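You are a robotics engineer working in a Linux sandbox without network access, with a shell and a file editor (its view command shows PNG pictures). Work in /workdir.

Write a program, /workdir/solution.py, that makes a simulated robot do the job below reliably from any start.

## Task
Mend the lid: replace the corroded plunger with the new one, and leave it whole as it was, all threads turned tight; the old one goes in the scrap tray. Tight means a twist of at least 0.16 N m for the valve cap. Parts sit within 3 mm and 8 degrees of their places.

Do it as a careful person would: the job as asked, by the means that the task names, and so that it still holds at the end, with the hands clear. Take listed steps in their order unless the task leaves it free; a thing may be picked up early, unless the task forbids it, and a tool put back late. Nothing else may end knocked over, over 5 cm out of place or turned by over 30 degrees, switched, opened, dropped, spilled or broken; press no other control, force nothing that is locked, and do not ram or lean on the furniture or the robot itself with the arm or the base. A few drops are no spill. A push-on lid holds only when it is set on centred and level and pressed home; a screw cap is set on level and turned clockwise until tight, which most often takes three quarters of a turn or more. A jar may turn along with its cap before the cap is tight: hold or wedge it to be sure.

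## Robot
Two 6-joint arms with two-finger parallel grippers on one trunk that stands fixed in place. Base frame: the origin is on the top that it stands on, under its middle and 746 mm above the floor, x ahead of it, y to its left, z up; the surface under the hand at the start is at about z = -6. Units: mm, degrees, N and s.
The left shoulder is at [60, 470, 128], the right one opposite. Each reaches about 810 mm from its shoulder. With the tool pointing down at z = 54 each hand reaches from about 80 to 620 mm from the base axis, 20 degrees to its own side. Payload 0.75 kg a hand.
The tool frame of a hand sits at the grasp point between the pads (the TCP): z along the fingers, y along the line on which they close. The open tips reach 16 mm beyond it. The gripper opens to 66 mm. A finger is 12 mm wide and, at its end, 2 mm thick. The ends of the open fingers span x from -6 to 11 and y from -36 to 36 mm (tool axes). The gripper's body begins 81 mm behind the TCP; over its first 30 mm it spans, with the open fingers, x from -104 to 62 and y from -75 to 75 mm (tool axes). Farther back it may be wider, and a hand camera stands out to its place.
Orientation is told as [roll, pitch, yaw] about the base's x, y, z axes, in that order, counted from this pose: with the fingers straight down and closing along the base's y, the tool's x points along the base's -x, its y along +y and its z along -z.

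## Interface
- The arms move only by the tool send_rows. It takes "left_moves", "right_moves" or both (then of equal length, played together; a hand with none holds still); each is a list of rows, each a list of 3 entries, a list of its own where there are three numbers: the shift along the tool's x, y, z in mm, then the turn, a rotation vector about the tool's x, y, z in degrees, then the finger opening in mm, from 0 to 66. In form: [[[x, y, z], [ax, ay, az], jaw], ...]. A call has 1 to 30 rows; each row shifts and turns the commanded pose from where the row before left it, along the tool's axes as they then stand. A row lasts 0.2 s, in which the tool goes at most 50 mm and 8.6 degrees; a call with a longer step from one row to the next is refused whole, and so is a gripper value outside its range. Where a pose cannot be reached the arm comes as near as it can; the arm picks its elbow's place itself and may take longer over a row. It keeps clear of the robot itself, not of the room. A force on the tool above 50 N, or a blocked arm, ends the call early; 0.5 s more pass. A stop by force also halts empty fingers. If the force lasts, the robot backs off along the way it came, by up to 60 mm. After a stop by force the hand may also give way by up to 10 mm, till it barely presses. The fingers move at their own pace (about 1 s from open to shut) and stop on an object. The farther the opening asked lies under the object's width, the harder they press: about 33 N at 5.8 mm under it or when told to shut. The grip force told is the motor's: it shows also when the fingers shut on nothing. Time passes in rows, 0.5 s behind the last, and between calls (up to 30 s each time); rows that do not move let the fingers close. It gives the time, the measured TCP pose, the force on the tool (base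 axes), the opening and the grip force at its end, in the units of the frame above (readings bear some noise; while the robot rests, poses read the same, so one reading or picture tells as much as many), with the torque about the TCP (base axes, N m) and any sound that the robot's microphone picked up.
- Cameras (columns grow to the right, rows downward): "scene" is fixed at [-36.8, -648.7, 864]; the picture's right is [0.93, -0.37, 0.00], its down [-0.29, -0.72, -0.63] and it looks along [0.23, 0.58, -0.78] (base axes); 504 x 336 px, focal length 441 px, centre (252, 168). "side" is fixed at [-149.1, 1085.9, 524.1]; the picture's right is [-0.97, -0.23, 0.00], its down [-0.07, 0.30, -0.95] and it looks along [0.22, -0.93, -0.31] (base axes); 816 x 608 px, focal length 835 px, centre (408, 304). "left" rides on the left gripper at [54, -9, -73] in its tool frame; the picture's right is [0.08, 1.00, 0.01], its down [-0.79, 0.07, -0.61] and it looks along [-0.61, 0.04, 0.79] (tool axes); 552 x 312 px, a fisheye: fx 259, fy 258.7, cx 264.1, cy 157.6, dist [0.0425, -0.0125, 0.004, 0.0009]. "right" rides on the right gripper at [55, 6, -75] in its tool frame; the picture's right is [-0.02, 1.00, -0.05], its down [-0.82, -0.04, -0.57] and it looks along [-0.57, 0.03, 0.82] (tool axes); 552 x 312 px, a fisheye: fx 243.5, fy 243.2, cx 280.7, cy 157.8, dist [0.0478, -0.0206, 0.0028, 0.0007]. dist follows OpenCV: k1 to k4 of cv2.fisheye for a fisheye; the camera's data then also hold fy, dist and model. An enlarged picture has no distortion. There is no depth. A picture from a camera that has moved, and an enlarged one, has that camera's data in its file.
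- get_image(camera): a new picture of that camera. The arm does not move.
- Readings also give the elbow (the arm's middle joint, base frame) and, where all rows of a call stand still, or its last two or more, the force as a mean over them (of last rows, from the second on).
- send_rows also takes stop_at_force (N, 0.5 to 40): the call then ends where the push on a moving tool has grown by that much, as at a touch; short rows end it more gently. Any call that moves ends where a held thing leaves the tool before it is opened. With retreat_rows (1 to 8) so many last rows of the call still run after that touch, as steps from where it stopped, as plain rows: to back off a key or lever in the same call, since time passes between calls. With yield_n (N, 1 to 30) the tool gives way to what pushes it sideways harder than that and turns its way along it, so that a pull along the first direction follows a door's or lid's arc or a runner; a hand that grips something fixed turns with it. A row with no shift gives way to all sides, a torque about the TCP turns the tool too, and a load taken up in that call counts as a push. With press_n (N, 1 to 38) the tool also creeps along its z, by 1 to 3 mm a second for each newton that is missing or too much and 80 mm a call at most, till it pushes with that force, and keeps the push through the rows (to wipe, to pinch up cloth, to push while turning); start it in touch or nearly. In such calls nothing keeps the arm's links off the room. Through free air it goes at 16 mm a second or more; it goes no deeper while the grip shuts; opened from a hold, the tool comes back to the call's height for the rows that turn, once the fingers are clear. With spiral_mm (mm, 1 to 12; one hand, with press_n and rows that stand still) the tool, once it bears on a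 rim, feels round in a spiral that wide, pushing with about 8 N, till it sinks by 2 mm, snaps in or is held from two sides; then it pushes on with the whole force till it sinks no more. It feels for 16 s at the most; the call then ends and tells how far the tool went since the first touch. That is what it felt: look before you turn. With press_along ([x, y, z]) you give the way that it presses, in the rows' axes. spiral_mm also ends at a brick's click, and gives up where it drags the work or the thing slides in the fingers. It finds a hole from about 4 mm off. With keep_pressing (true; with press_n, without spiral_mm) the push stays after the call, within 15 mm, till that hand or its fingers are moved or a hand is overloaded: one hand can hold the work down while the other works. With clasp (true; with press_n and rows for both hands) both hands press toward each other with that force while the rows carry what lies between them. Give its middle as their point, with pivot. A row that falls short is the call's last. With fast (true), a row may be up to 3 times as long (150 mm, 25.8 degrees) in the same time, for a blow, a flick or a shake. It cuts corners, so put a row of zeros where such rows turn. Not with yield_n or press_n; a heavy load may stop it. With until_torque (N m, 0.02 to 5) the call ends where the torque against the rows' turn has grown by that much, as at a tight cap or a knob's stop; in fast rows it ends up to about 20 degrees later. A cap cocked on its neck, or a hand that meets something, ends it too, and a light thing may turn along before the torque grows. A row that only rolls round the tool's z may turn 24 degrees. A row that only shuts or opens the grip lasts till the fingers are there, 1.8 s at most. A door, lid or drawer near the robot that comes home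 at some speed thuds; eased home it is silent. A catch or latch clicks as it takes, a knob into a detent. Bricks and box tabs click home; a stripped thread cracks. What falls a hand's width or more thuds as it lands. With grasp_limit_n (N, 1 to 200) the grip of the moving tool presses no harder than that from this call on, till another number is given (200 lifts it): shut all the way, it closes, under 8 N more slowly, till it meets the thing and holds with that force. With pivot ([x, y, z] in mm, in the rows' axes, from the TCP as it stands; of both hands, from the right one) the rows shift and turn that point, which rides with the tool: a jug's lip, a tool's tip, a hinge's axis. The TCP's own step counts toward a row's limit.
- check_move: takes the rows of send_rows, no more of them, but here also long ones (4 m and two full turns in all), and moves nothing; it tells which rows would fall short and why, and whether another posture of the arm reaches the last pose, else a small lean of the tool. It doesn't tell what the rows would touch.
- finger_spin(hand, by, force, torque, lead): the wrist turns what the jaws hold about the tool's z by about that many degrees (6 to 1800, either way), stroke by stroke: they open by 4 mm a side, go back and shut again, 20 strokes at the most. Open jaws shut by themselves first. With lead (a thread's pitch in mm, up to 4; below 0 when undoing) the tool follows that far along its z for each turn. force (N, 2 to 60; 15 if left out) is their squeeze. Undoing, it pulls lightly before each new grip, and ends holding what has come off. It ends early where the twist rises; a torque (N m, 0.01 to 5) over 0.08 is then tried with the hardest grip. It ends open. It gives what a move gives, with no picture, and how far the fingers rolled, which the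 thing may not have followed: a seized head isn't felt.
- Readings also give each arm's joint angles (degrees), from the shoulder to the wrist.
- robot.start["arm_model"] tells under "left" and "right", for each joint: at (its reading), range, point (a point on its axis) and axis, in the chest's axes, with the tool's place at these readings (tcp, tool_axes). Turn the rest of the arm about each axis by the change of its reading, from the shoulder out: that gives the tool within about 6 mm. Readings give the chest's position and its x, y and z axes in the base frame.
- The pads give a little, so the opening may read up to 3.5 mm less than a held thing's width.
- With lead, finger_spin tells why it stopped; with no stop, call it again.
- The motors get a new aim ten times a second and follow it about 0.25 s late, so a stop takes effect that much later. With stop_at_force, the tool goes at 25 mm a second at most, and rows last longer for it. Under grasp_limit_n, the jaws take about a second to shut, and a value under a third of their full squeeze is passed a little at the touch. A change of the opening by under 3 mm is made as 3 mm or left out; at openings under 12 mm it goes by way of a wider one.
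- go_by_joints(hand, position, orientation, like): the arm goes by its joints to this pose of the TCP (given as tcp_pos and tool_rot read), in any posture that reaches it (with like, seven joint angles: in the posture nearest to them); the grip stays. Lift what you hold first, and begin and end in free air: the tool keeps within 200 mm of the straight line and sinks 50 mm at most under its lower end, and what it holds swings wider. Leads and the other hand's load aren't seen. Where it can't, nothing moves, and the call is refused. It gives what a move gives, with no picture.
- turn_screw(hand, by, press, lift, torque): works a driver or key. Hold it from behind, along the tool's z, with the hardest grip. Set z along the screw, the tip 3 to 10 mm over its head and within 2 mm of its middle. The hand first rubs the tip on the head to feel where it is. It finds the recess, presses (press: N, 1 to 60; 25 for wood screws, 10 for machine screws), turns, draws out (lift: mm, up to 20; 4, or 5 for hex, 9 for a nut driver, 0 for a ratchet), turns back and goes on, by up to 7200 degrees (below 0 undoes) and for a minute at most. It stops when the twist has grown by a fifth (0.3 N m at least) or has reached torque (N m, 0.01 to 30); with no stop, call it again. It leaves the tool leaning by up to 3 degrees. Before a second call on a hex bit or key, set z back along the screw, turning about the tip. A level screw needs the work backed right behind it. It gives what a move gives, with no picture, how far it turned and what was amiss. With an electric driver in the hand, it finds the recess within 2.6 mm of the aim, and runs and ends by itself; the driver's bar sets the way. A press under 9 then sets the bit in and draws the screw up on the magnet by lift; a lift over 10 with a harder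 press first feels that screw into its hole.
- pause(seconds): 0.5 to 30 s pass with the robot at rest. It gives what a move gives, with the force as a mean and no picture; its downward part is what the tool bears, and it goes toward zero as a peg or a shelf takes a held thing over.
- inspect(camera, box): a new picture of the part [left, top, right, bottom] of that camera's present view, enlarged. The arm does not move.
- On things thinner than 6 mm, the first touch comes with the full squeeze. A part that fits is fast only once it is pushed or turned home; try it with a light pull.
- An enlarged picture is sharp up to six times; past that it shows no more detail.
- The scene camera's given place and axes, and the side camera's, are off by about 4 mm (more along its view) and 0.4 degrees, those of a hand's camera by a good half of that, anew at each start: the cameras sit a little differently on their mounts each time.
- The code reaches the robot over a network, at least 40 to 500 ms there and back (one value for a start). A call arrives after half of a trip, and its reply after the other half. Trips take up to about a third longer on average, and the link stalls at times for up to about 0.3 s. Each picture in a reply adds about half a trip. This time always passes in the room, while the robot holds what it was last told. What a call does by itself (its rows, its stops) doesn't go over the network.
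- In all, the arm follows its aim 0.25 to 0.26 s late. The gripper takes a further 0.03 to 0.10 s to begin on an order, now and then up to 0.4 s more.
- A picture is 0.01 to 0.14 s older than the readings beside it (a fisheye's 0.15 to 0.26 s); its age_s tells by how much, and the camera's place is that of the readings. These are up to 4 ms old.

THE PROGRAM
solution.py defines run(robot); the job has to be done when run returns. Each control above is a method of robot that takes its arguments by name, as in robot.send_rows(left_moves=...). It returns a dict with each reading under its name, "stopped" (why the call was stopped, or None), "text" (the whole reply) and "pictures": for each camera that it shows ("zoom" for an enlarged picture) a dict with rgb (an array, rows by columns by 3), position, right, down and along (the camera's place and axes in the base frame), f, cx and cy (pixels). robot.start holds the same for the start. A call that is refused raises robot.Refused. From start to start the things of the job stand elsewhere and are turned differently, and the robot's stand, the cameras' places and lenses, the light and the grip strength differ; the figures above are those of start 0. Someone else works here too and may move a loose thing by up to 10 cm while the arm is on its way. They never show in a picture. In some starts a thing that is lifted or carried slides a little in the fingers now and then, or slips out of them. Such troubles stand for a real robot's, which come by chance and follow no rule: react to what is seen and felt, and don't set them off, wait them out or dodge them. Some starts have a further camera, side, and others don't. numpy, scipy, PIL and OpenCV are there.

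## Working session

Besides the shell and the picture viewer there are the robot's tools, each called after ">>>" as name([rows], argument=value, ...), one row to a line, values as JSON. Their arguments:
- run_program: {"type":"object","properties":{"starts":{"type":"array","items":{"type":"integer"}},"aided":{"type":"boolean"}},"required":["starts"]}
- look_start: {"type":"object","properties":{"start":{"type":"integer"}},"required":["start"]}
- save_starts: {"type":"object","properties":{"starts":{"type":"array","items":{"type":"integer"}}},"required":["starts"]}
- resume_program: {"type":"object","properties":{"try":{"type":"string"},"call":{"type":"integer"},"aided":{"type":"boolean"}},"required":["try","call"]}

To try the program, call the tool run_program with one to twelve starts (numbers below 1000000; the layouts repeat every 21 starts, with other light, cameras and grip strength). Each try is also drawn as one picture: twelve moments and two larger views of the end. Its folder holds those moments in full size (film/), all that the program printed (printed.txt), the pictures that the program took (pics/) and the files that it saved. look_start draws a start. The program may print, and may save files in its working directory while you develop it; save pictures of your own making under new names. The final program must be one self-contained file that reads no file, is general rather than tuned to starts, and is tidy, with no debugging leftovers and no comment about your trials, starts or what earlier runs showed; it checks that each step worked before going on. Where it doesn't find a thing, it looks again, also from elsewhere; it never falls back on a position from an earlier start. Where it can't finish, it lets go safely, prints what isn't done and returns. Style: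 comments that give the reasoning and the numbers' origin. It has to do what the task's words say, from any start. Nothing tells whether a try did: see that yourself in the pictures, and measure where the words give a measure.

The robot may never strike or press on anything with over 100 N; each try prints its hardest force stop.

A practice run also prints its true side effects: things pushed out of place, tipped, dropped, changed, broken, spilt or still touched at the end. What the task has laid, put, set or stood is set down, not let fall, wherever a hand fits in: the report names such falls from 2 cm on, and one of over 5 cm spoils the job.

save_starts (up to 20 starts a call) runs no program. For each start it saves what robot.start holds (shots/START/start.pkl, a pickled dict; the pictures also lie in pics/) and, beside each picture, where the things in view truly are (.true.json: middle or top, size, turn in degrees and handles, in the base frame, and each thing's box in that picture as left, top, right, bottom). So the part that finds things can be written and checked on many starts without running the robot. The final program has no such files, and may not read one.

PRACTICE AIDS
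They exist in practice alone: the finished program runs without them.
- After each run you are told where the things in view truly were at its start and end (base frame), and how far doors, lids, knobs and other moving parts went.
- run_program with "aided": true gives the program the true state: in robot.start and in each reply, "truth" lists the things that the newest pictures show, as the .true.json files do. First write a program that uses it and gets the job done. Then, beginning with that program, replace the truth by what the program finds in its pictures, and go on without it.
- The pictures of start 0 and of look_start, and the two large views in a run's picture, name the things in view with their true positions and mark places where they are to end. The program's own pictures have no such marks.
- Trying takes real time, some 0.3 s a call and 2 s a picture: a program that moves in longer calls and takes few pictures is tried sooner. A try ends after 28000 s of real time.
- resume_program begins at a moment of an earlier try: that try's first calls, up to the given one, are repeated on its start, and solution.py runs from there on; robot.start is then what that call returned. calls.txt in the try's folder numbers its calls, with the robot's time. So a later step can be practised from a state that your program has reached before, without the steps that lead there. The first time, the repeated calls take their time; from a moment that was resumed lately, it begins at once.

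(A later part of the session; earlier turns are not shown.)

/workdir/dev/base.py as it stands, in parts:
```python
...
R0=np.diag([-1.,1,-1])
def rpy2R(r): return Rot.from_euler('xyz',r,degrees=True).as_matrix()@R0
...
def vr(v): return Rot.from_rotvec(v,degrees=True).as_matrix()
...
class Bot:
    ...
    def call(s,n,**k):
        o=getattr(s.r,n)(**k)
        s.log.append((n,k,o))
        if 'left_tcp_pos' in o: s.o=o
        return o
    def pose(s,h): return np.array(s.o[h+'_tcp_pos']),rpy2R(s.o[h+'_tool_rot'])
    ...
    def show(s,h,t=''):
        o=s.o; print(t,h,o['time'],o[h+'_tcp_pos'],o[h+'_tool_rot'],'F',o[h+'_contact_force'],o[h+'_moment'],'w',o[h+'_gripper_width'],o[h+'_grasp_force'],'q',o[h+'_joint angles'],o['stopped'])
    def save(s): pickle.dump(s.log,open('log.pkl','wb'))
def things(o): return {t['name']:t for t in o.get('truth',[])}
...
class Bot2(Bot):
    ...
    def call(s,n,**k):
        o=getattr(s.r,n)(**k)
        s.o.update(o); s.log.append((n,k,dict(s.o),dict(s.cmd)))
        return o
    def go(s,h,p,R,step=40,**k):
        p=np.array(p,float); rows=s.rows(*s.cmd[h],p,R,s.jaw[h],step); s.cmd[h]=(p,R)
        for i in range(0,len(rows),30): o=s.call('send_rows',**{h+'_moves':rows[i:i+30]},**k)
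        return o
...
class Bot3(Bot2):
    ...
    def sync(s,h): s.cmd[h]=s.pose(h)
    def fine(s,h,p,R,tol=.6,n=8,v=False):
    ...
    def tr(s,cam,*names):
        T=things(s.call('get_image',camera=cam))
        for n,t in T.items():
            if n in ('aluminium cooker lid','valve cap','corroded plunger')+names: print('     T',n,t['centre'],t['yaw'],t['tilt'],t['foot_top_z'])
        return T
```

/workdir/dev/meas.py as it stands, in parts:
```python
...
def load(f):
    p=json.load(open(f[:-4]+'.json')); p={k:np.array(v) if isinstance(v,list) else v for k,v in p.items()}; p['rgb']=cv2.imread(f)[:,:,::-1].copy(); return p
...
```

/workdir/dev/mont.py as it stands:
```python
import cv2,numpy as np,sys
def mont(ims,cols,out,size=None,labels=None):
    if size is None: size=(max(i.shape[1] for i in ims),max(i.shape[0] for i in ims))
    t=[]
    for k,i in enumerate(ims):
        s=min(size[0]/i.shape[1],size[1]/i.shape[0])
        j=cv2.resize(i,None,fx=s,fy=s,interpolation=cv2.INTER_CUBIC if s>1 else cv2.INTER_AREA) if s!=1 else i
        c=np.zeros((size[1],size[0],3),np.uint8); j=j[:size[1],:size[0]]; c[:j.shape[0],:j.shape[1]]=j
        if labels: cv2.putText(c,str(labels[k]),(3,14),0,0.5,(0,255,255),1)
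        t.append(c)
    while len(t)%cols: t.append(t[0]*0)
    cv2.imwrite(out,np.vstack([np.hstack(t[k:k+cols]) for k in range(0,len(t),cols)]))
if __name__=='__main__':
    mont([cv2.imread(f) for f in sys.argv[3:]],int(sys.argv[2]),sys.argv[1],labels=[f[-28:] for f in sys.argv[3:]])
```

```bash
cd /workdir; R=$(ls -d runs/*|tail -1); echo $R; cut -c1-300 $R/printed.txt | grep -v -e chest -e elbow -e '^left'; python3 dev/mont.py dev/a.png 4 $(ls $R/pics/*.png | grep -v 000_ | tail -8)
```

```text
runs/007_start0
    0 [ 2.3 -0.3 -5.4] [ 0.12  0.92 -0.22 -0.98  0.07  1.  ] [-0.15 -0.98  0.18  0.97 -0.06 -0.98]
    1 [ 0.2 -0.2 -0.4] [ 0.04  0.01  0.06 -0.16 -0.07 -0.12] [-0.16 -0.95  0.12  1.05 -0.01 -0.9 ]
fine 2 [ 0.2 -0.2 -0.4] [-0.05 -0.15  0.22]
    0 [-1.  -1.4 -0.7] [-0.03 -0.09  0.27  0.24  0.06 -0.44] [-0.09 -0.89 -0.81  0.81 -0.09 -0.45]
    1 [1.1 3.4 3.8] [-0.02 -0.03 -0.72  0.    0.11 -0.14] [-0.09 -0.83 -0.36  0.81 -0.18 -0.37]
    2 [1.  2.4 1.3] [-0.05  0.03 -0.29  0.03 -0.28 -0.1 ] [-0.09 -1.21 -0.2   0.81 -0.   -0.29]
    3 [ 0.  -0.5 -0.3] [-0.01 -0.01  0.08 -0.03  0.02 -0.11] [-0.03 -1.21 -0.27  0.9  -0.02 -0.18]
fine 4 [ 0.  -0.5 -0.3] [-0.08 -0.01  0.12]
    0 [-0.5 -0.6  2. ] [ 0.07 -0.28 -0.02 -0.07  0.28  0.09] [-0.14 -0.99 -0.21  0.9  -0.32 -0.28]
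    1 [0.3 1.6 2. ] [ 0.07 -0.23 -0.07 -0.11 -0.32  0.08] [-0.2  -0.82 -0.21  1.   -0.11 -0.35]
    2 [ 0.1 -0.2  0.9] [ 0.03 -0.22  0.13 -0.11 -0.12  0.05] [-0.26 -0.66 -0.31  1.1  -0.05 -0.41]
    3 [-1.1 -0.6 -0.1] [ 0.04 -0.07  0.12  0.2   0.07  0.04] [-0.26 -0.65 -0.4   0.97 -0.1  -0.47]
    4 [-0.3  1.   0.1] [ 0.01  0.1  -0.16  0.15 -0.01  0.03] [-0.26 -0.75 -0.28  0.84 -0.09 -0.47]
    5 [-0.1  0.7  0.1] [ 0.01  0.14 -0.21  0.07  0.13  0.07] [-0.26 -0.82 -0.1   0.8  -0.25 -0.47]
    6 [0.1 0.3 0.3] [ 0.   -0.11  0.1  -0.01 -0.23  0.07] [-0.26 -0.72 -0.18  0.81 -0.11 -0.54]
fine 7 [0.1 0.3 0.3] [ 0.23 -0.07 -0.08]
    0 [ 1.9  0.1 -0.9] [-0.26  0.03  0.15  0.01 -0.41 -0.2 ] [ 0.03 -0.78 -0.36  0.81  0.32 -0.32]
    1 [-0.2 -1.2 -1. ] [ 0.02  0.04  0.14 -0.09  0.11  0.04] [ 0.   -0.78 -0.47  0.94  0.24 -0.35]
    2 [0.  1.9 3.1] [ 0.07  0.01 -0.65  0.01  0.5   0.16] [ 0.   -0.84 -0.06  0.93 -0.23 -0.59]
    3 [-0.3  0.8 -0.6] [ 0.08  0.02  0.1  -0.01 -0.36  0.15] [-0.06 -0.84 -0.14  0.93 -0.   -0.72]
    4 [-0.6 -0.2  0.7] [ 0.08 -0.01 -0.14 -0.02  0.32  0.08] [-0.12 -0.84 -0.04  0.93 -0.2  -0.76]
    5 [ 0.1  0.4 -0.2] [-0.01  0.    0.04  0.02 -0.18 -0.05] [-0.09 -0.84 -0.08  0.93 -0.08 -0.73]
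fine 6 [ 0.1  0.4 -0.2] [ 0.14 -0.02  0.02]
    0 [ 0.  -0.2  1.9] [ 0.03 -0.25 -0.04 -0.09  0.18 -0.15] [-0.09 -0.65 -0.08  0.93 -0.25 -0.57]
    1 [ 0.2  0.6 -0.2] [ 0.05  0.    0.04 -0.11 -0.25 -0.14] [-0.09 -0.69 -0.31  1.02 -0.09 -0.44]
    2 [-0.3 -0.9 -0.3] [-0.    0.03  0.02  0.02  0.23 -0.12] [-0.15 -0.69 -0.31  1.   -0.24 -0.33]
    3 [ 0.3  0.5 -0.1] [-0.03  0.02 -0.01  0.02 -0.16  0.03] [-0.15 -0.69 -0.31  1.   -0.13 -0.36]
fine 4 [ 0.3  0.5 -0.1] [ 0.14 -0.02 -0.08]
fine 8 [-0.1 -0.1 -0.6] [-0.08 -0.01  0.22]
     T aluminium cooker lid [164.0, -56.0, 12.0] -86.0 0 [-6.0, 31.0]
     T valve cap [167.0, -90.0, 33.0] -86.0 0 [17.0, 48.0]
grip right 48.3 [163.6, -89.0, 43.8] [2.3, -1.0, 60.0] F [1.6, 5.1, -0.4] [-0.1, 0.07, 0.01] w 24.4 33.2 q [73.8, 15.0, 0.0, 107.0, 2.3, 56.5, 12.5] None
     T aluminium cooker lid [164.0, -58.0, 12.0] -85.0 0 [-6.0, 31.0]
     T valve cap [167.0, -91.0, 33.0] -85.0 0 [17.0, 48.0]
time: 121.1
right_tcp_pos: [167.9, -84.7, 38.2]
right_tool_rot: [-1.1, 1.1, -111.8]
right_contact_force: [0.2, -2.4, -0.4]
right_mean force: [0.22, -2.55, 0.29]
right_moment: [0.04, -0.08, 0.1]
right_gripper_width: 65.9
right_grasp_force: 0.0
right_joint angles: [73.8, 16.5, 0.0, 105.9, 1.2, 56.3, -175.0]
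fingers rolled: -113.0
strokes: 5
     T aluminium cooker lid [137.0, -74.0, 12.0] -26.0 0 [-6.0, 31.0]
     T valve cap [168.0, -89.0, 33.0] 20.0 0 [17.0, 48.0]
time: 153.6
right_tcp_pos: [167.3, -81.9, 38.5]
right_tool_rot: [-0.2, 2.0, -110.5]
right_contact_force: [0.7, -0.4, -0.9]
right_moment: [0.13, 0.06, -0.09]
right_gripper_width: 22.9
right_grasp_force: 32.6
right_joint angles: [74.5, 16.5, 0.0, 105.8, 0.0, 55.6, -175.0]
fingers rolled: -2.0
strokes: 3
stopped: the arm has no room for the strokes
     T aluminium cooker lid [139.0, -75.0, 12.0] -26.0 0 [-6.0, 31.0]
     T valve cap [169.0, -90.0, 33.0] 20.0 0 [17.0, 48.0]
 right 155.5 [166.2, -86.2, 76.2] [0.1, 0.1, -110.2] F [0.8, 1.0, -8.9] [0.12, -0.09, -0.16] w 22.2 32.6 q [74.6, 13.4, 0.0, 102.3, -0.2, 64.2, -175.1] None
     T aluminium cooker lid [139.0, -82.0, 49.0] -29.0 7 [19.0, 79.0]
     T valve cap [168.0, -96.0, 72.0] 19.0 7 [55.0, 89.0]
```

```bash
cd /workdir; cat > dev/e5.py <<'E'
def run(robot):
    b=Bot3(robot); h='right'; T=things(robot.start)
    cap=np.array(T['valve cap']['centre']); cap[2]=T['valve cap']['foot_top_z'][1]
    try:
        for h,sg in(('left',1),('right',-1)):
            p,R=b.pose(h); b.go(h,[200,p[1],max(p[2],230)],R0); b.go(h,[230,sg*300,230],R0)
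        R=vr([2.1,1.5,0])@rpy2R([0,0,-80]); c=cap-[3.8,-2.2,1]
        b.go(h,c+[0,0,60],R)
        b.fine(h,c+[0,0,25],R,tol=1.5);b.fine(h,c+[0,0,-3],R,tol=1); b.tr(h)
        for st in range(3):
            b.call('send_rows',right_moves=[[[0,0,0],[0,0,0],0]]); b.show(h,'grip'); b.tr(h)
            o=b.call('send_rows',right_moves=[[[0,0,0],[0,0,0],0]]*10,press_n=12,keep_pressing=True); print(o['text']); b.tr(h)
            for i,n in enumerate((2,4,10,10)):
                o=b.call('send_rows',right_moves=[[[0,0,0],[0,0,-12],0]]*n,press_n=12,keep_pressing=True); b.show(h,'turn'); b.tr(h)
            print(o['text'])
            if st==2: break
            b.call('send_rows',right_moves=[[[0,0,0],[0,0,0],0]]*10,press_n=1); b.show(h,'ease')
            b.call('send_rows',right_moves=[[[0,0,0],[0,0,0],50]]); b.show(h,'open'); b.tr(h)
            b.call('send_rows',right_moves=[[[0,0,0],[0,0,24],50]]*13); b.show(h,'back')
        b.jaw[h]=0
        b.sync(h); b.go(h,b.cmd[h][0]+[0,0,60],b.cmd[h][1],step=10); b.show(h); b.tr(h)
        b.call('inspect',camera=h,box=[170,0,370,200])
        b.go(h,b.cmd[h][0]-40*b.cmd[h][1][:,0],b.cmd[h][1]); b.call('inspect',camera=h,box=[170,0,370,200])
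    finally: b.save()
E
cat dev/base.py dev/e5.py > solution.py
```

```text
(no output)
```

>>> run_program(starts=[0], aided=true)

```text
start 0: the program ran to its end; ended at 92 s after 59 calls; force stops 0; side effects: none; picture: runs/008_start0/film.png
truly, at the start (base frame, mm): aluminium cooker lid middle [164.0, -56.0, 12.0], turned -86.0 degrees; vent weight middle [162.0, -23.0, 27.0], turned -86.0 degrees; new plunger middle [41.0, 125.0, 6.0], turned -52.0 degrees; valve cap middle [167.0, -90.0, 33.0], turned -86.0 degrees; scrap top [50.0, -191.0, -2.0], turned -105.0 degrees; lid leaflet middle [440.0, 33.0, 118.0], turned -95.0 degrees; lidless cooker pot middle [359.0, -479.0, 77.0], turned -134.0 degrees; scrap tray middle [50.0, -191.0, 5.0], turned -105.0 degrees
truly, at the end (base frame, mm): aluminium cooker lid middle [205.0, -84.0, 12.0], turned -135.0 degrees; vent weight middle [229.0, -61.0, 27.0], turned -142.0 degrees; new plunger middle [41.0, 125.0, 6.0], turned -52.0 degrees; valve cap middle [181.0, -108.0, 34.0], turned -63.0 degrees; corroded plunger middle [181.0, -108.0, 31.0], turned -135.0 degrees; scrap top [42.0, -209.0, -2.0], turned -115.0 degrees; scrap tray middle [42.0, -209.0, 5.0], turned -115.0 degrees; lid leaflet middle [440.0, 33.0, 118.0], turned -95.0 degrees; lidless cooker pot middle [359.0, -479.0, 77.0], turned -134.0 degrees
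id [198.0, -81.0, 12.0] -134.0 0 [-7.0, 31.0]
     T valve cap [174.0, -105.0, 35.0] -27.0 0 [19.0, 50.0]
turn right 76.2 [159.5, -83.1, 32.1] [0.1, 3.8, -59.1] F [1.2, 0.0, 0.4] [-0.22, 0.06, 0.13] w 0.0 25.6 q [74.2, 16.3, 0.0, 107.7, 3.3, 53.3, 131.3] stopped in row 2 (right hand): the held thing left the tool; the commanded pose is now the measured one
     T aluminium cooker lid [203.0, -84.0, 12.0] -136.0 0 [-6.0, 31.0]
     T valve cap [179.0, -108.0, 35.0] -19.0 0 [19.0, 50.0]
turn right 78.6 [155.1, -77.1, 32.2] [4.3, 2.8, -11.3] F [-5.3, -5.4, 12.6] [-0.18, -0.32, -0.17] w 0.0 25.7 q [74.9, 16.3, 0.0, 107.8, 3.9, 51.9, 84.0] None
     T aluminium cooker lid [204.0, -84.0, 12.0] -136.0 0 [-6.0, 31.0]
     T valve cap [180.0, -108.0, 34.0] -59.0 0 [19.0, 50.0]
turn right 82.2 [149.4, -75.1, 32.8] [0.4, -5.2, 109.0] F [-5.6, -3.0, 14.8] [-0.18, -0.05, -0.16] w 0.0 25.7 q [75.7, 16.3, 0.0, 107.6, 4.0, 52.0, -35.7] None
     T aluminium cooker lid [204.0, -84.0, 12.0] -136.0 0 [-7.0, 31.0]
     T valve cap [180.0, -108.0, 34.0] -63.0 0 [19.0, 50.0]
     T corroded plunger [180.0, -108.0, 31.0] -135.0 0 [18.0, 43.0]
turn right 85.7 [152.1, -77.2, 32.1] [-4.4, 2.1, -131.1] F [-4.2, -5.1, 12.5] [-0.05, 0.0, -0.11] w 0.0 25.4 q [75.3, 16.3, 0.0, 107.8, 3.8, 52.0, -155.9] None
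     T aluminium cooker lid [204.0, -84.0, 12.0] -136.0 0 [-7.0, 31.0]
     T valve cap [180.0, -107.0, 34.0] -63.0 0 [19.0, 50.0]
time: 85.7
left_tcp_pos: [230.0, 300.3, 230.9]
left_tool_rot: [-0.7, -0.3, -0.1]
left_contact_force: [0.1, 0.1, -0.1]
left_moment: [0.01, -0.12, 0.0]
left_gripper_width: 65.9
left_grasp_force: 0.0
left_joint angles: [44.7, -23.0, 0.0, 112.3, 0.4, 90.0, 44.5]
left_elbow: [15.9, 514.0, 427.0]
right_tcp_pos: [152.1, -77.2, 32.1]
right_tool_rot: [-4.4, 2.1, -131.1]
right_contact_force: [-4.2, -5.1, 12.5]
right_still pressing with: 12
right_moment: [-0.05, 0.0, -0.11]
right_gripper_width: 0.0
right_grasp_force: 25.4
right_joint angles: [75.3, 16.3, 0.0, 107.8, 3.8, 52.0, -155.9]
right_elbow: [96.0, -333.0, 399.0]
right joints allow a turn about the tool's z of: [330.0, -20.0]
chest position: [-0.1, -0.2, 128.0]
chest axes: [[1.0, 0.0, 0.0001], [0.0, 1.0, 0.0], [-0.0001, 0.0, 1.0]]
 right 88.5 [157.9, -84.0, 72.8] [-3.1, 0.2, -131.0] F [0.5, 0.3, -5.1] [0.09, 0.05, 0.08] w 0.0 25.9 q [74.4, 12.9, 0.0, 103.8, 3.1, 61.8, -156.1] None
     T aluminium cooker lid [205.0, -84.0, 12.0] -135.0 0 [-6.0, 31.0]
     T valve cap [181.0, -108.0, 34.0] -63.0 0 [19.0, 50.0]
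```

```bash
cd /workdir; R=$(ls -d runs/*|tail -1); echo $R; cut -c1-300 $R/printed.txt | grep -v -e chest -e elbow -e '^left' | head -75; python3 dev/mont.py dev/a.png 3 $(ls $R/pics/*.png | grep -v 000_ | tail -3)
```

```text
runs/008_start0
fine 2 [-0.7  0.5 -0.7] [0.14 0.21 0.03]
fine 2 [-0.6  0.5 -0.2] [ 0.25  0.13 -0.07]
     T aluminium cooker lid [164.0, -56.0, 12.0] -86.0 0 [-6.0, 31.0]
     T valve cap [167.0, -90.0, 33.0] -86.0 0 [17.0, 48.0]
grip right 17.9 [162.6, -87.7, 42.9] [-1.3, 2.5, -80.2] F [-1.5, -0.5, 2.2] [0.02, -0.01, -0.04] w 24.8 33.0 q [73.8, 15.1, 0.0, 107.1, 2.7, 56.1, 152.4] None
     T aluminium cooker lid [164.0, -57.0, 12.0] -86.0 0 [-6.0, 31.0]
     T valve cap [166.0, -90.0, 33.0] -86.0 0 [17.0, 48.0]
time: 21.4
right_tcp_pos: [162.6, -87.0, 41.8]
right_tool_rot: [-1.2, 2.9, -80.2]
right_contact_force: [-1.4, -2.5, 14.3]
right_mean force: [-1.19, -3.27, 13.6]
right_still pressing with: 12
right_moment: [-0.25, 0.11, -0.07]
right_gripper_width: 24.4
right_grasp_force: 33.5
right_joint angles: [73.8, 15.1, 0.0, 107.3, 2.8, 55.5, 152.4]
right joints allow a turn about the tool's z of: [20.0, -320.0]
     T aluminium cooker lid [164.0, -56.0, 12.0] -86.0 0 [-6.0, 31.0]
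     T valve cap [167.0, -90.0, 33.0] -85.0 0 [17.0, 48.0]
turn right 23.4 [162.2, -86.9, 41.7] [0.0, 3.2, -57.3] F [-2.5, -3.6, 14.5] [0.01, -0.05, -0.2] w 24.4 33.1 q [73.8, 15.1, 0.0, 107.3, 3.0, 55.5, 129.4] None
     T aluminium cooker lid [164.0, -56.0, 12.0] -86.0 0 [-6.0, 31.0]
     T valve cap [167.0, -90.0, 33.0] -61.0 0 [17.0, 48.0]
turn right 25.8 [161.7, -87.5, 41.6] [2.2, 2.1, -8.8] F [-1.8, -5.0, 16.3] [-0.03, -0.02, -0.14] w 24.4 33.2 q [73.9, 15.1, 0.0, 107.4, 2.9, 55.6, 81.1] None
     T aluminium cooker lid [164.0, -56.0, 12.0] -86.0 0 [-6.0, 31.0]
     T valve cap [167.0, -90.0, 33.0] -11.0 0 [17.0, 48.0]
turn right 29.4 [163.2, -88.4, 41.6] [0.7, -2.8, 111.1] F [-0.9, -4.6, 11.5] [-0.31, 0.03, -0.12] w 24.4 33.2 q [73.7, 15.1, 0.0, 107.4, 2.7, 55.8, -38.9] None
     T aluminium cooker lid [164.0, -56.0, 12.0] -86.0 0 [-6.0, 31.0]
     T valve cap [167.0, -89.0, 33.0] 110.0 0 [18.0, 49.0]
turn right 33.1 [163.8, -86.7, 41.9] [-3.0, 1.2, -129.0] F [-1.3, -4.9, 9.9] [-0.12, 0.06, -0.1] w 24.4 33.2 q [73.7, 15.1, 0.0, 107.3, 2.8, 55.3, -158.9] None
     T aluminium cooker lid [164.0, -56.0, 12.0] -86.0 0 [-6.0, 31.0]
     T valve cap [167.0, -89.0, 34.0] -129.0 0 [18.0, 49.0]
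time: 33.1
right_tcp_pos: [163.8, -86.7, 41.9]
right_tool_rot: [-3.0, 1.2, -129.0]
right_contact_force: [-1.3, -4.9, 9.9]
right_still pressing with: 12
right_moment: [-0.12, 0.06, -0.1]
right_gripper_width: 24.4
right_grasp_force: 33.2
right_joint angles: [73.7, 15.1, 0.0, 107.3, 2.8, 55.3, -158.9]
right joints allow a turn about the tool's z of: [330.0, -10.0]
ease right 36.7 [163.4, -87.2, 41.8] [-2.9, 1.0, -128.6] F [0.2, -0.6, 6.5] [-0.05, 0.07, -0.09] w 24.4 33.1 q [73.7, 15.1, 0.0, 107.2, 2.8, 55.6, -159.3] None
open right 38.2 [163.4, -87.9, 39.9] [-2.9, 0.9, -128.6] F [-0.3, -0.6, 2.2] [0.0, 0.07, -0.05] w 50.3 0.1 q [73.7, 15.3, 0.0, 107.5, 2.8, 55.3, -159.3] None
     T aluminium cooker lid [164.0, -57.0, 12.0] -86.0 0 [-6.0, 31.0]
     T valve cap [166.0, -90.0, 34.0] -129.0 0 [18.0, 49.0]
back right 42.4 [162.9, -90.3, 37.7] [-1.5, 2.0, -79.8] F [-1.0, -4.5, 0.8] [-0.01, 0.01, 0.11] w 50.3 0.0 q [73.7, 15.6, 0.0, 107.5, 2.7, 55.8, 151.9] None
grip right 43.9 [163.1, -90.4, 37.7] [-1.5, 2.0, -80.1] F [-1.0, -6.5, 0.8] [0.11, 0.0, 0.05] w 24.8 33.2 q [73.7, 15.6, 0.0, 107.5, 2.7, 55.9, 152.3] None
     T aluminium cooker lid [164.0, -57.0, 12.0] -86.0 0 [-6.0, 31.0]
     T valve cap [166.0, -90.0, 34.0] -129.0 0 [18.0, 49.0]
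time: 47.5
right_tcp_pos: [163.2, -88.2, 36.4]
right_tool_rot: [-1.3, 2.4, -80.1]
right_contact_force: [-1.0, -5.4, 14.0]
right_mean force: [-0.95, -5.67, 13.34]
right_still pressing with: 12
right_moment: [-0.24, 0.14, 0.08]
right_gripper_width: 24.4
right_grasp_force: 33.7
right_joint angles: [73.7, 15.8, 0.0, 107.5, 2.7, 55.2, 152.3]
right joints allow a turn about the tool's z of: [20.0, -320.0]
     T aluminium cooker lid [164.0, -55.0, 12.0] -86.0 0 [-6.0, 31.0]
     T valve cap [167.0, -89.0, 34.0] -129.0 0 [18.0, 49.0]
turn right 49.5 [163.9, -87.7, 36.6] [-0.1, 2.8, -57.0] F [-1.3, -5.2, 13.1] [-0.26, -0.03, -0.06] w 24.4 32.7 q [73.7, 15.8, 0.0, 107.5, 2.8, 54.9, 129.0] None
     T aluminium cooker lid [164.0, -55.0, 12.0] -86.0 0 [-6.0, 31.0]
     T valve cap [167.0, -89.0, 34.0] -105.0 0 [19.0, 50.0]
turn right 51.8 [164.0, -86.6, 34.9] [2.3, 2.1, -9.1] F [-1.7, -3.5, 12.6] [-0.18, 0.1, -0.14] w 24.1 33.2 q [73.6, 16.0, 0.0, 107.5, 3.0, 54.4, 81.1] None
     T aluminium cooker lid [164.0, -55.0, 12.0] -85.0 0 [-6.0, 31.0]
     T valve cap [167.0, -89.0, 34.0] -59.0 0 [19.0, 50.0]
turn right 55.4 [162.5, -82.8, 32.1] [0.5, -3.8, 109.9] F [-0.4, 0.9, 11.5] [-0.32, 0.36, -0.52] w 22.9 33.1 q [73.9, 16.4, 0.0, 107.6, 3.2, 53.3, -37.9] None
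     T aluminium cooker lid [142.0, -62.0, 12.0] -45.0 0 [-7.0, 31.0]
     T valve cap [166.0, -86.0, 34.0] 41.0 0 [19.0, 50.0]
turn right 59.1 [161.8, -82.2, 32.3] [-3.6, 1.6, -130.1] F [-1.5, 0.9, 13.6] [-0.35, 0.11, -0.68] w 23.3 33.3 q [74.0, 16.4, 0.0, 107.6, 3.2, 53.1, -157.9] None
     T aluminium cooker lid [157.0, -116.0, 12.0] 74.0 0 [-6.0, 31.0]
     T valve cap [166.0, -83.0, 34.0] 161.0 0 [19.0, 50.0]
```

View /workdir/dev/a.png

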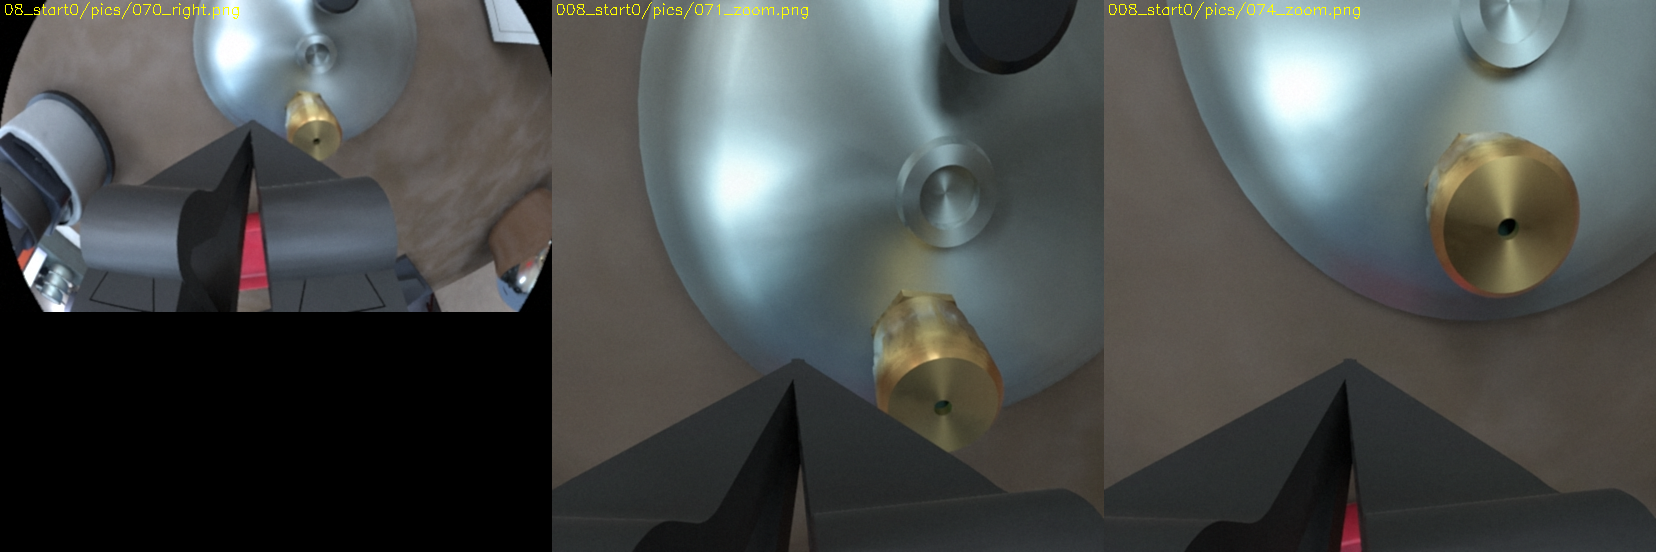

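```bash
cd /workdir; cat > dev/e5.py <<'E'
def run(robot):
    b=Bot3(robot); h='right'; T=things(robot.start)
    cap=np.array(T['valve cap']['centre']); cap[2]=T['valve cap']['foot_top_z'][1]
    try:
        for h,sg in(('left',1),('right',-1)):
            p,R=b.pose(h); b.go(h,[200,p[1],max(p[2],230)],R0); b.go(h,[230,sg*300,230],R0)
        R=vr([2.1,1.5,0])@rpy2R([0,0,-80]); c=cap-[3.8,-2.2,1]
        b.go(h,c+[0,0,60],R)
        b.fine(h,c+[0,0,25],R,tol=1.5)
        for st in range(5):
            b.fine(h,c+[0,0,-1+st],R,tol=1)
            b.call('send_rows',right_moves=[[[0,0,0],[0,0,0],0]]); b.show(h,'grip')
            o=b.call('send_rows',right_moves=[[[0,0,0],[0,0,0],0]]*6,press_n=10,keep_pressing=True)
            for i,n in enumerate((9,9,8)):
                o=b.call('send_rows',right_moves=[[[0,0,0],[0,0,-12],0]]*n,press_n=10,keep_pressing=True); b.show(h,'turn'); b.tr(h)
                if 'sound' in o['text'] or 'heard' in o['text']: print(o['text'])
            if st==4: break
            b.call('send_rows',right_moves=[[[0,0,0],[0,0,0],0]]*10,press_n=1); b.show(h,'ease')
            b.call('send_rows',right_moves=[[[0,0,0],[0,0,0],50]]); b.show(h,'open')
            b.call('send_rows',right_moves=[[[0,0,-.5],[0,0,0],50]]+[[[0,0,0],[0,0,24],50]]*13); b.show(h,'back'); b.sync(h); b.jaw[h]=50
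        b.jaw[h]=0
        b.sync(h); b.go(h,b.cmd[h][0]+[0,0,80],b.cmd[h][1],step=10); b.show(h); b.tr(h)
        b.call('inspect',camera=h,box=[170,0,370,200])
        b.go(h,b.cmd[h][0]-40*b.cmd[h][1][:,0],b.cmd[h][1]); b.call('inspect',camera=h,box=[170,0,370,200])
    finally: b.save()
E
cat dev/base.py dev/e5.py > solution.py
```

```text
(no output)
```

>>> run_program(starts=[0], aided=true)

```text
start 0: the program ran to its end; ended at 144 s after 84 calls; force stops 0; side effects: none; picture: runs/009_start0/film.png
truly, at the start (base frame, mm): aluminium cooker lid middle [164.0, -56.0, 12.0], turned -86.0 degrees; vent weight middle [162.0, -23.0, 27.0], turned -86.0 degrees; new plunger middle [41.0, 125.0, 6.0], turned -52.0 degrees; valve cap middle [167.0, -90.0, 33.0], turned -86.0 degrees; scrap top [50.0, -191.0, -2.0], turned -105.0 degrees; lid leaflet middle [440.0, 33.0, 118.0], turned -95.0 degrees; lidless cooker pot middle [359.0, -479.0, 77.0], turned -134.0 degrees; scrap tray middle [50.0, -191.0, 5.0], turned -105.0 degrees
truly, at the end (base frame, mm): aluminium cooker lid middle [173.0, -70.0, 12.0], turned -68.0 degrees; vent weight middle [159.0, -38.0, 27.0], turned -65.0 degrees; new plunger middle [41.0, 125.0, 6.0], turned -52.0 degrees; valve cap middle [185.0, -101.0, 36.0], turned -99.0 degrees; corroded plunger middle [185.0, -101.0, 31.0], turned -68.0 degrees; scrap top [50.0, -191.0, -2.0], turned -105.0 degrees; scrap tray middle [50.0, -191.0, 5.0], turned -105.0 degrees; lid leaflet middle [440.0, 33.0, 118.0], turned -95.0 degrees; lidless cooker pot middle [359.0, -479.0, 77.0], turned -134.0 degrees
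] [-0.08, -0.08, -0.18] w 24.4 33.2 q [75.4, 15.0, 0.0, 106.1, 2.7, 55.4, -62.2] None
     T aluminium cooker lid [162.0, -51.0, 12.0] -87.0 0 [-7.0, 31.0]
     T valve cap [164.0, -84.0, 36.0] -13.0 0 [21.0, 52.0]
turn right 113.9 [158.8, -83.8, 47.2] [-2.6, 1.3, -127.8] F [-2.0, -4.8, 13.1] [-0.1, -0.02, -0.12] w 24.4 32.7 q [74.7, 14.9, 0.0, 106.4, 2.3, 56.5, -158.8] None
     T aluminium cooker lid [165.0, -45.0, 12.0] -85.0 0 [-6.0, 31.0]
     T valve cap [168.0, -79.0, 36.0] 85.0 0 [21.0, 52.0]
ease right 117.5 [158.4, -84.4, 47.2] [-2.5, 1.1, -127.8] F [-1.6, -2.0, 4.5] [-0.1, 0.04, -0.13] w 24.4 33.4 q [74.7, 14.9, 0.0, 106.4, 2.3, 56.7, -158.8] None
open right 119.0 [158.4, -84.9, 45.7] [-2.4, 0.9, -127.8] F [-2.1, -3.3, 1.5] [0.1, 0.01, -0.16] w 50.3 0.0 q [74.7, 15.1, 0.0, 106.4, 2.3, 56.7, -158.8] None
back right 122.9 [159.6, -85.5, 44.7] [-0.9, 2.4, -79.1] F [-1.0, -3.9, 1.6] [0.11, 0.0, 0.09] w 50.3 0.0 q [74.6, 15.1, 0.0, 106.6, 2.2, 56.5, 152.4] None
fine 1 [ 0.1 -0.5  0. ] [-0.63 -0.02  0.13]
grip right 125.6 [164.8, -88.0, 52.2] [-1.0, 1.9, -79.9] F [-0.3, -0.2, 0.5] [0.11, 0.05, -0.05] w 23.7 32.6 q [73.8, 14.5, 0.0, 105.9, 2.1, 58.3, 152.5] None
turn right 130.7 [169.6, -73.6, 50.6] [5.3, -2.2, 26.8] F [1.4, 2.5, 10.5] [0.05, 0.08, -0.23] w 20.7 33.3 q [73.5, 14.9, 0.0, 105.9, 2.6, 53.9, 45.1] None
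     T aluminium cooker lid [153.0, -49.0, 12.0] -79.0 0 [-7.0, 31.0]
     T valve cap [159.0, -83.0, 37.0] -169.0 2 [20.0, 53.0]
turn right 134.3 [160.4, -80.0, 42.6] [-1.1, -3.7, 129.0] F [0.7, -1.8, -1.4] [0.05, -0.09, 0.17] w 0.0 23.7 q [74.4, 15.6, 0.0, 106.5, 2.9, 55.0, -56.2] stopped in row 9 (right hand): the held thing left the tool; the commanded pose is now the measured one
     T aluminium cooker lid [172.0, -70.0, 12.0] -68.0 0 [-6.0, 31.0]
     T valve cap [185.0, -101.0, 36.0] -89.0 0 [21.0, 52.0]
     T corroded plunger [185.0, -101.0, 31.0] -68.0 0 [18.0, 43.0]
turn right 137.5 [158.7, -74.4, 37.9] [-4.4, 2.7, -135.8] F [0.2, -3.5, 9.8] [-0.17, 0.06, -0.12] w 0.0 23.6 q [74.9, 16.0, 0.0, 106.9, 2.9, 52.4, -151.2] None
     T aluminium cooker lid [173.0, -70.0, 12.0] -68.0 0 [-6.0, 31.0]
     T valve cap [185.0, -101.0, 36.0] -99.0 0 [21.0, 52.0]
 right 140.7 [157.9, -77.6, 99.4] [-3.3, 0.8, -135.1] F [0.8, 1.2, -4.5] [0.06, 0.03, 0.09] w 0.0 23.3 q [74.8, 11.4, 0.0, 100.5, 2.7, 65.8, -151.3] None
     T aluminium cooker lid [173.0, -70.0, 12.0] -68.0 0 [-6.0, 31.0]
     T valve cap [185.0, -101.0, 36.0] -99.0 0 [21.0, 52.0]
```

```bash
cd /workdir; R=$(ls -d runs/*|tail -1); echo $R; sed 's/ q \[[^]]*\]//' $R/printed.txt | grep -v -e chest -e elbow -e '^left' | head -60; python3 dev/mont.py dev/a.png 3 $(ls $R/pics/*.png | grep -v 000_ | tail -3)
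```

```text
runs/009_start0
fine 3 [0.8 0.2 1. ] [ 0.09 -0.1   0.12]
fine 4 [-0.1  0.2 -0.3] [-0.03 -0.02  0.02]
grip right 20.7 [162.7, -87.4, 45.4] [-1.0, 2.7, -80.0] F [1.4, 6.9, 0.5] [0.1, 0.06, -0.01] w 24.8 32.3 None
turn right 25.6 [163.0, -85.9, 45.0] [3.7, -0.4, 27.2] F [-0.8, -1.2, 14.5] [-0.43, 0.04, -0.14] w 24.4 32.6 None
     T aluminium cooker lid [165.0, -54.0, 12.0] -85.0 0 [-7.0, 31.0]
     T valve cap [168.0, -87.0, 33.0] 25.0 0 [18.0, 49.0]
turn right 28.9 [164.6, -85.9, 44.8] [-1.8, -3.4, 135.1] F [0.0, -2.0, 11.4] [-0.33, 0.21, -0.15] w 24.4 32.5 None
     T aluminium cooker lid [165.0, -53.0, 12.0] -85.0 0 [-6.0, 31.0]
     T valve cap [168.0, -87.0, 34.0] 136.0 0 [18.0, 49.0]
turn right 32.1 [164.8, -84.6, 44.8] [-3.4, 2.4, -129.0] F [-1.6, -4.3, 12.6] [-0.25, 0.12, -0.07] w 24.4 33.3 None
     T aluminium cooker lid [165.0, -53.0, 12.0] -85.0 0 [-6.0, 31.0]
     T valve cap [168.0, -87.0, 34.0] -128.0 0 [18.0, 49.0]
ease right 35.7 [164.7, -85.2, 45.0] [-3.3, 2.2, -128.8] F [0.4, -1.3, 4.7] [0.06, 0.05, -0.09] w 24.4 32.9 None
open right 37.2 [164.6, -85.4, 44.0] [-3.3, 2.2, -128.8] F [-0.9, 1.8, 3.9] [-0.09, 0.07, -0.12] w 50.3 0.1 None
back right 40.9 [163.7, -87.8, 41.8] [-0.8, 3.3, -79.6] F [-0.5, 0.1, 0.6] [-0.02, 0.02, 0.07] w 50.3 0.1 None
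fine 5 [ 0.2 -0.2  0.8] [ 0.21 -0.18 -0.09]
grip right 48.1 [163.3, -86.9, 48.5] [-0.9, 2.5, -79.8] F [-1.8, -8.8, 1.0] [0.1, -0.25, -0.06] w 25.2 33.0 None
turn right 53.0 [164.1, -83.9, 48.6] [3.3, -0.4, 27.3] F [-0.6, -6.0, 10.3] [-0.21, 0.19, -0.16] w 25.2 32.8 None
     T aluminium cooker lid [164.0, -52.0, 12.0] -85.0 0 [-6.0, 31.0]
     T valve cap [167.0, -86.0, 34.0] -20.0 0 [19.0, 50.0]
turn right 56.4 [162.1, -83.1, 48.8] [-1.3, -3.1, 135.8] F [-2.5, -5.2, 13.5] [-0.03, 0.01, -0.14] w 25.2 33.0 None
     T aluminium cooker lid [164.0, -52.0, 12.0] -85.0 0 [-7.0, 31.0]
     T valve cap [167.0, -86.0, 35.0] 89.0 0 [19.0, 50.0]
turn right 59.6 [162.7, -84.0, 48.5] [-2.7, 1.5, -128.3] F [-1.1, -6.0, 9.3] [0.07, 0.12, -0.13] w 25.2 33.2 None
     T aluminium cooker lid [165.0, -51.0, 12.0] -85.0 0 [-6.0, 31.0]
     T valve cap [167.0, -85.0, 35.0] -174.0 0 [20.0, 51.0]
ease right 63.2 [162.7, -84.0, 48.5] [-2.7, 1.5, -128.1] F [-1.2, -5.6, 6.1] [-0.09, 0.06, -0.11] w 25.2 32.9 None
open right 64.7 [162.6, -84.3, 45.9] [-2.6, 1.1, -128.1] F [-1.0, -2.4, 2.7] [-0.04, 0.04, -0.12] w 50.0 0.1 None
back right 68.4 [162.0, -84.1, 45.3] [-0.9, 2.8, -78.8] F [-1.4, -2.0, 1.1] [-0.09, -0.02, 0.16] w 50.0 0.2 None
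fine 6 [-0.2 -0.7 -0.6] [-0.22 -0.05  0.02]
grip right 76.8 [162.6, -88.9, 47.7] [-1.4, 2.1, -80.2] F [0.7, 3.3, 0.6] [0.1, -0.2, -0.11] w 25.2 33.6 None
turn right 81.7 [166.6, -77.5, 47.7] [5.1, -1.7, 27.2] F [1.3, 2.1, 12.2] [-0.31, 0.0, -0.09] w 24.8 33.2 None
     T aluminium cooker lid [163.0, -48.0, 12.0] -86.0 0 [-7.0, 31.0]
     T valve cap [165.0, -82.0, 36.0] -71.0 0 [20.0, 51.0]
turn right 85.1 [157.9, -77.7, 46.9] [-2.4, -4.3, 136.0] F [-2.8, -0.3, 12.1] [-0.06, 0.06, -0.07] w 24.4 33.0 None
     T aluminium cooker lid [163.0, -49.0, 12.0] -86.0 0 [-7.0, 31.0]
     T valve cap [165.0, -82.0, 36.0] 32.0 0 [20.0, 52.0]
turn right 88.4 [159.2, -83.5, 46.1] [-3.2, 1.8, -128.2] F [-3.3, -3.0, 12.6] [-0.15, 0.1, -0.15] w 24.4 33.0 None
     T aluminium cooker lid [163.0, -48.0, 12.0] -86.0 0 [-6.0, 31.0]
     T valve cap [166.0, -81.0, 36.0] 128.0 0 [21.0, 52.0]
ease right 92.0 [159.6, -84.0, 46.1] [-3.3, 1.7, -127.9] F [-3.1, -2.4, 5.1] [-0.04, 0.0, -0.09] w 24.4 33.1 None
open right 93.5 [161.2, -84.6, 45.0] [-3.2, 1.5, -127.9] F [-1.5, -1.2, 2.4] [0.05, 0.05, -0.15] w 50.3 0.0 None
back right 97.2 [162.8, -85.6, 44.1] [-0.7, 3.0, -78.9] F [0.0, -1.4, 0.7] [0.09, -0.05, 0.14] w 50.3 0.1 None
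fine 3 [-0.2  0.1 -0.1] [ 0.07 -0.    0.12]
grip right 102.3 [162.9, -88.2, 48.8] [-1.1, 2.2, -80.1] F [-0.3, -6.8, -0.4] [0.13, -0.01, 0.05] w 24.8 33.1 None
turn right 107.2 [167.4, -77.2, 49.0] [4.3, -1.6, 27.1] F [1.1, 3.1, 11.5] [-0.22, 0.03, -0.09] w 24.8 33.4 None
     T aluminium cooker lid [162.0, -49.0, 12.0] -86.0 0 [-7.0, 31.0]
     T valve cap [164.0, -83.0, 36.0] -124.0 1 [21.0, 52.0]
turn right 110.6 [154.2, -76.7, 48.3] [-2.0, -3.7, 136.2] F [-3.4, 1.1, 15.9] [-0.08, -0.08, -0.18] w 24.4 33.2 None
     T aluminium cooker lid [162.0, -51.0, 12.0] -87.0 0 [-7.0, 31.0]
     T valve cap [164.0, -84.0, 36.0] -13.0 0 [21.0, 52.0]
turn right 113.9 [158.8, -83.8, 47.2] [-2.6, 1.3, -127.8] F [-2.0, -4.8, 13.1] [-0.1, -0.02, -0.12] w 24.4 32.7 None
     T aluminium cooker lid [165.0, -45.0, 12.0] -85.0 0 [-6.0, 31.0]
     T valve cap [168.0, -79.0, 36.0] 85.0 0 [21.0, 52.0]
ease right 117.5 [158.4, -84.4, 47.2] [-2.5, 1.1, -127.8] F [-1.6, -2.0, 4.5] [-0.1, 0.04, -0.13] w 24.4 33.4 None
open right 119.0 [158.4, -84.9, 45.7] [-2.4, 0.9, -127.8] F [-2.1, -3.3, 1.5] [0.1, 0.01, -0.16] w 50.3 0.0 None
back right 122.9 [159.6, -85.5, 44.7] [-0.9, 2.4, -79.1] F [-1.0, -3.9, 1.6] [0.11, 0.0, 0.09] w 50.3 0.0 None
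fine 1 [ 0.1 -0.5  0. ] [-0.63 -0.02  0.13]
grip right 125.6 [164.8, -88.0, 52.2] [-1.0, 1.9, -79.9] F [-0.3, -0.2, 0.5] [0.11, 0.05, -0.05] w 23.7 32.6 None
turn right 130.7 [169.6, -73.6, 50.6] [5.3, -2.2, 26.8] F [1.4, 2.5, 10.5] [0.05, 0.08, -0.23] w 20.7 33.3 None
```

View /workdir/dev/a.png

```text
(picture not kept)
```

```bash
cd /workdir; grep -n -E " (8[0-9]|9[0-3])\.[0-9] s" runs/009_start0/calls.txt; cat > dev/e6.py <<'E'
def run(robot):
    print(robot.start.keys())
    st=dict(pickle.load(open('/workdir/shots/0/start.pkl','rb'))) if False else None
    o=robot.pause(seconds=.5); o0=robot.start
    robot.start={**o0,**o}
    b=Bot2(robot); h='right'
    def tr():
        T=things(b.call('get_image',camera=h))
        for n,t in T.items():
            if n in ('aluminium cooker lid','valve cap','corroded plunger'): print('     T',n,t['centre'],t['yaw'],t['tilt'],t['foot_top_z'])
    try:
        b.jaw[h]=0
        for dz in (10,8,8,30,30):
            b.go(h,b.cmd[h][0]+[0,0,dz],b.cmd[h][1],step=3); b.show(h); tr()
        b.call('inspect',camera=h,box=[170,0,370,200])
        b.go(h,b.cmd[h][0]-30*b.cmd[h][1][:,0],b.cmd[h][1]); b.call('inspect',camera=h,box=[170,0,370,200])
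        b.go(h,b.cmd[h][0]+[60,-60,0],b.cmd[h][1]); b.call('inspect',camera='side',box=[340,330,440,410]); b.call('inspect',camera='scene',box=[200,160,280,220])
    finally: b.save()
E
cat dev/base.py dev/e6.py > solution.py
```

```text
48:48 81.7 s send_rows
49:49 82.1 s get_image
50:50 85.1 s send_rows
51:51 85.5 s get_image
52:52 88.4 s send_rows
53:53 88.8 s get_image
54:54 92.0 s send_rows
55:55 93.5 s send_rows
```

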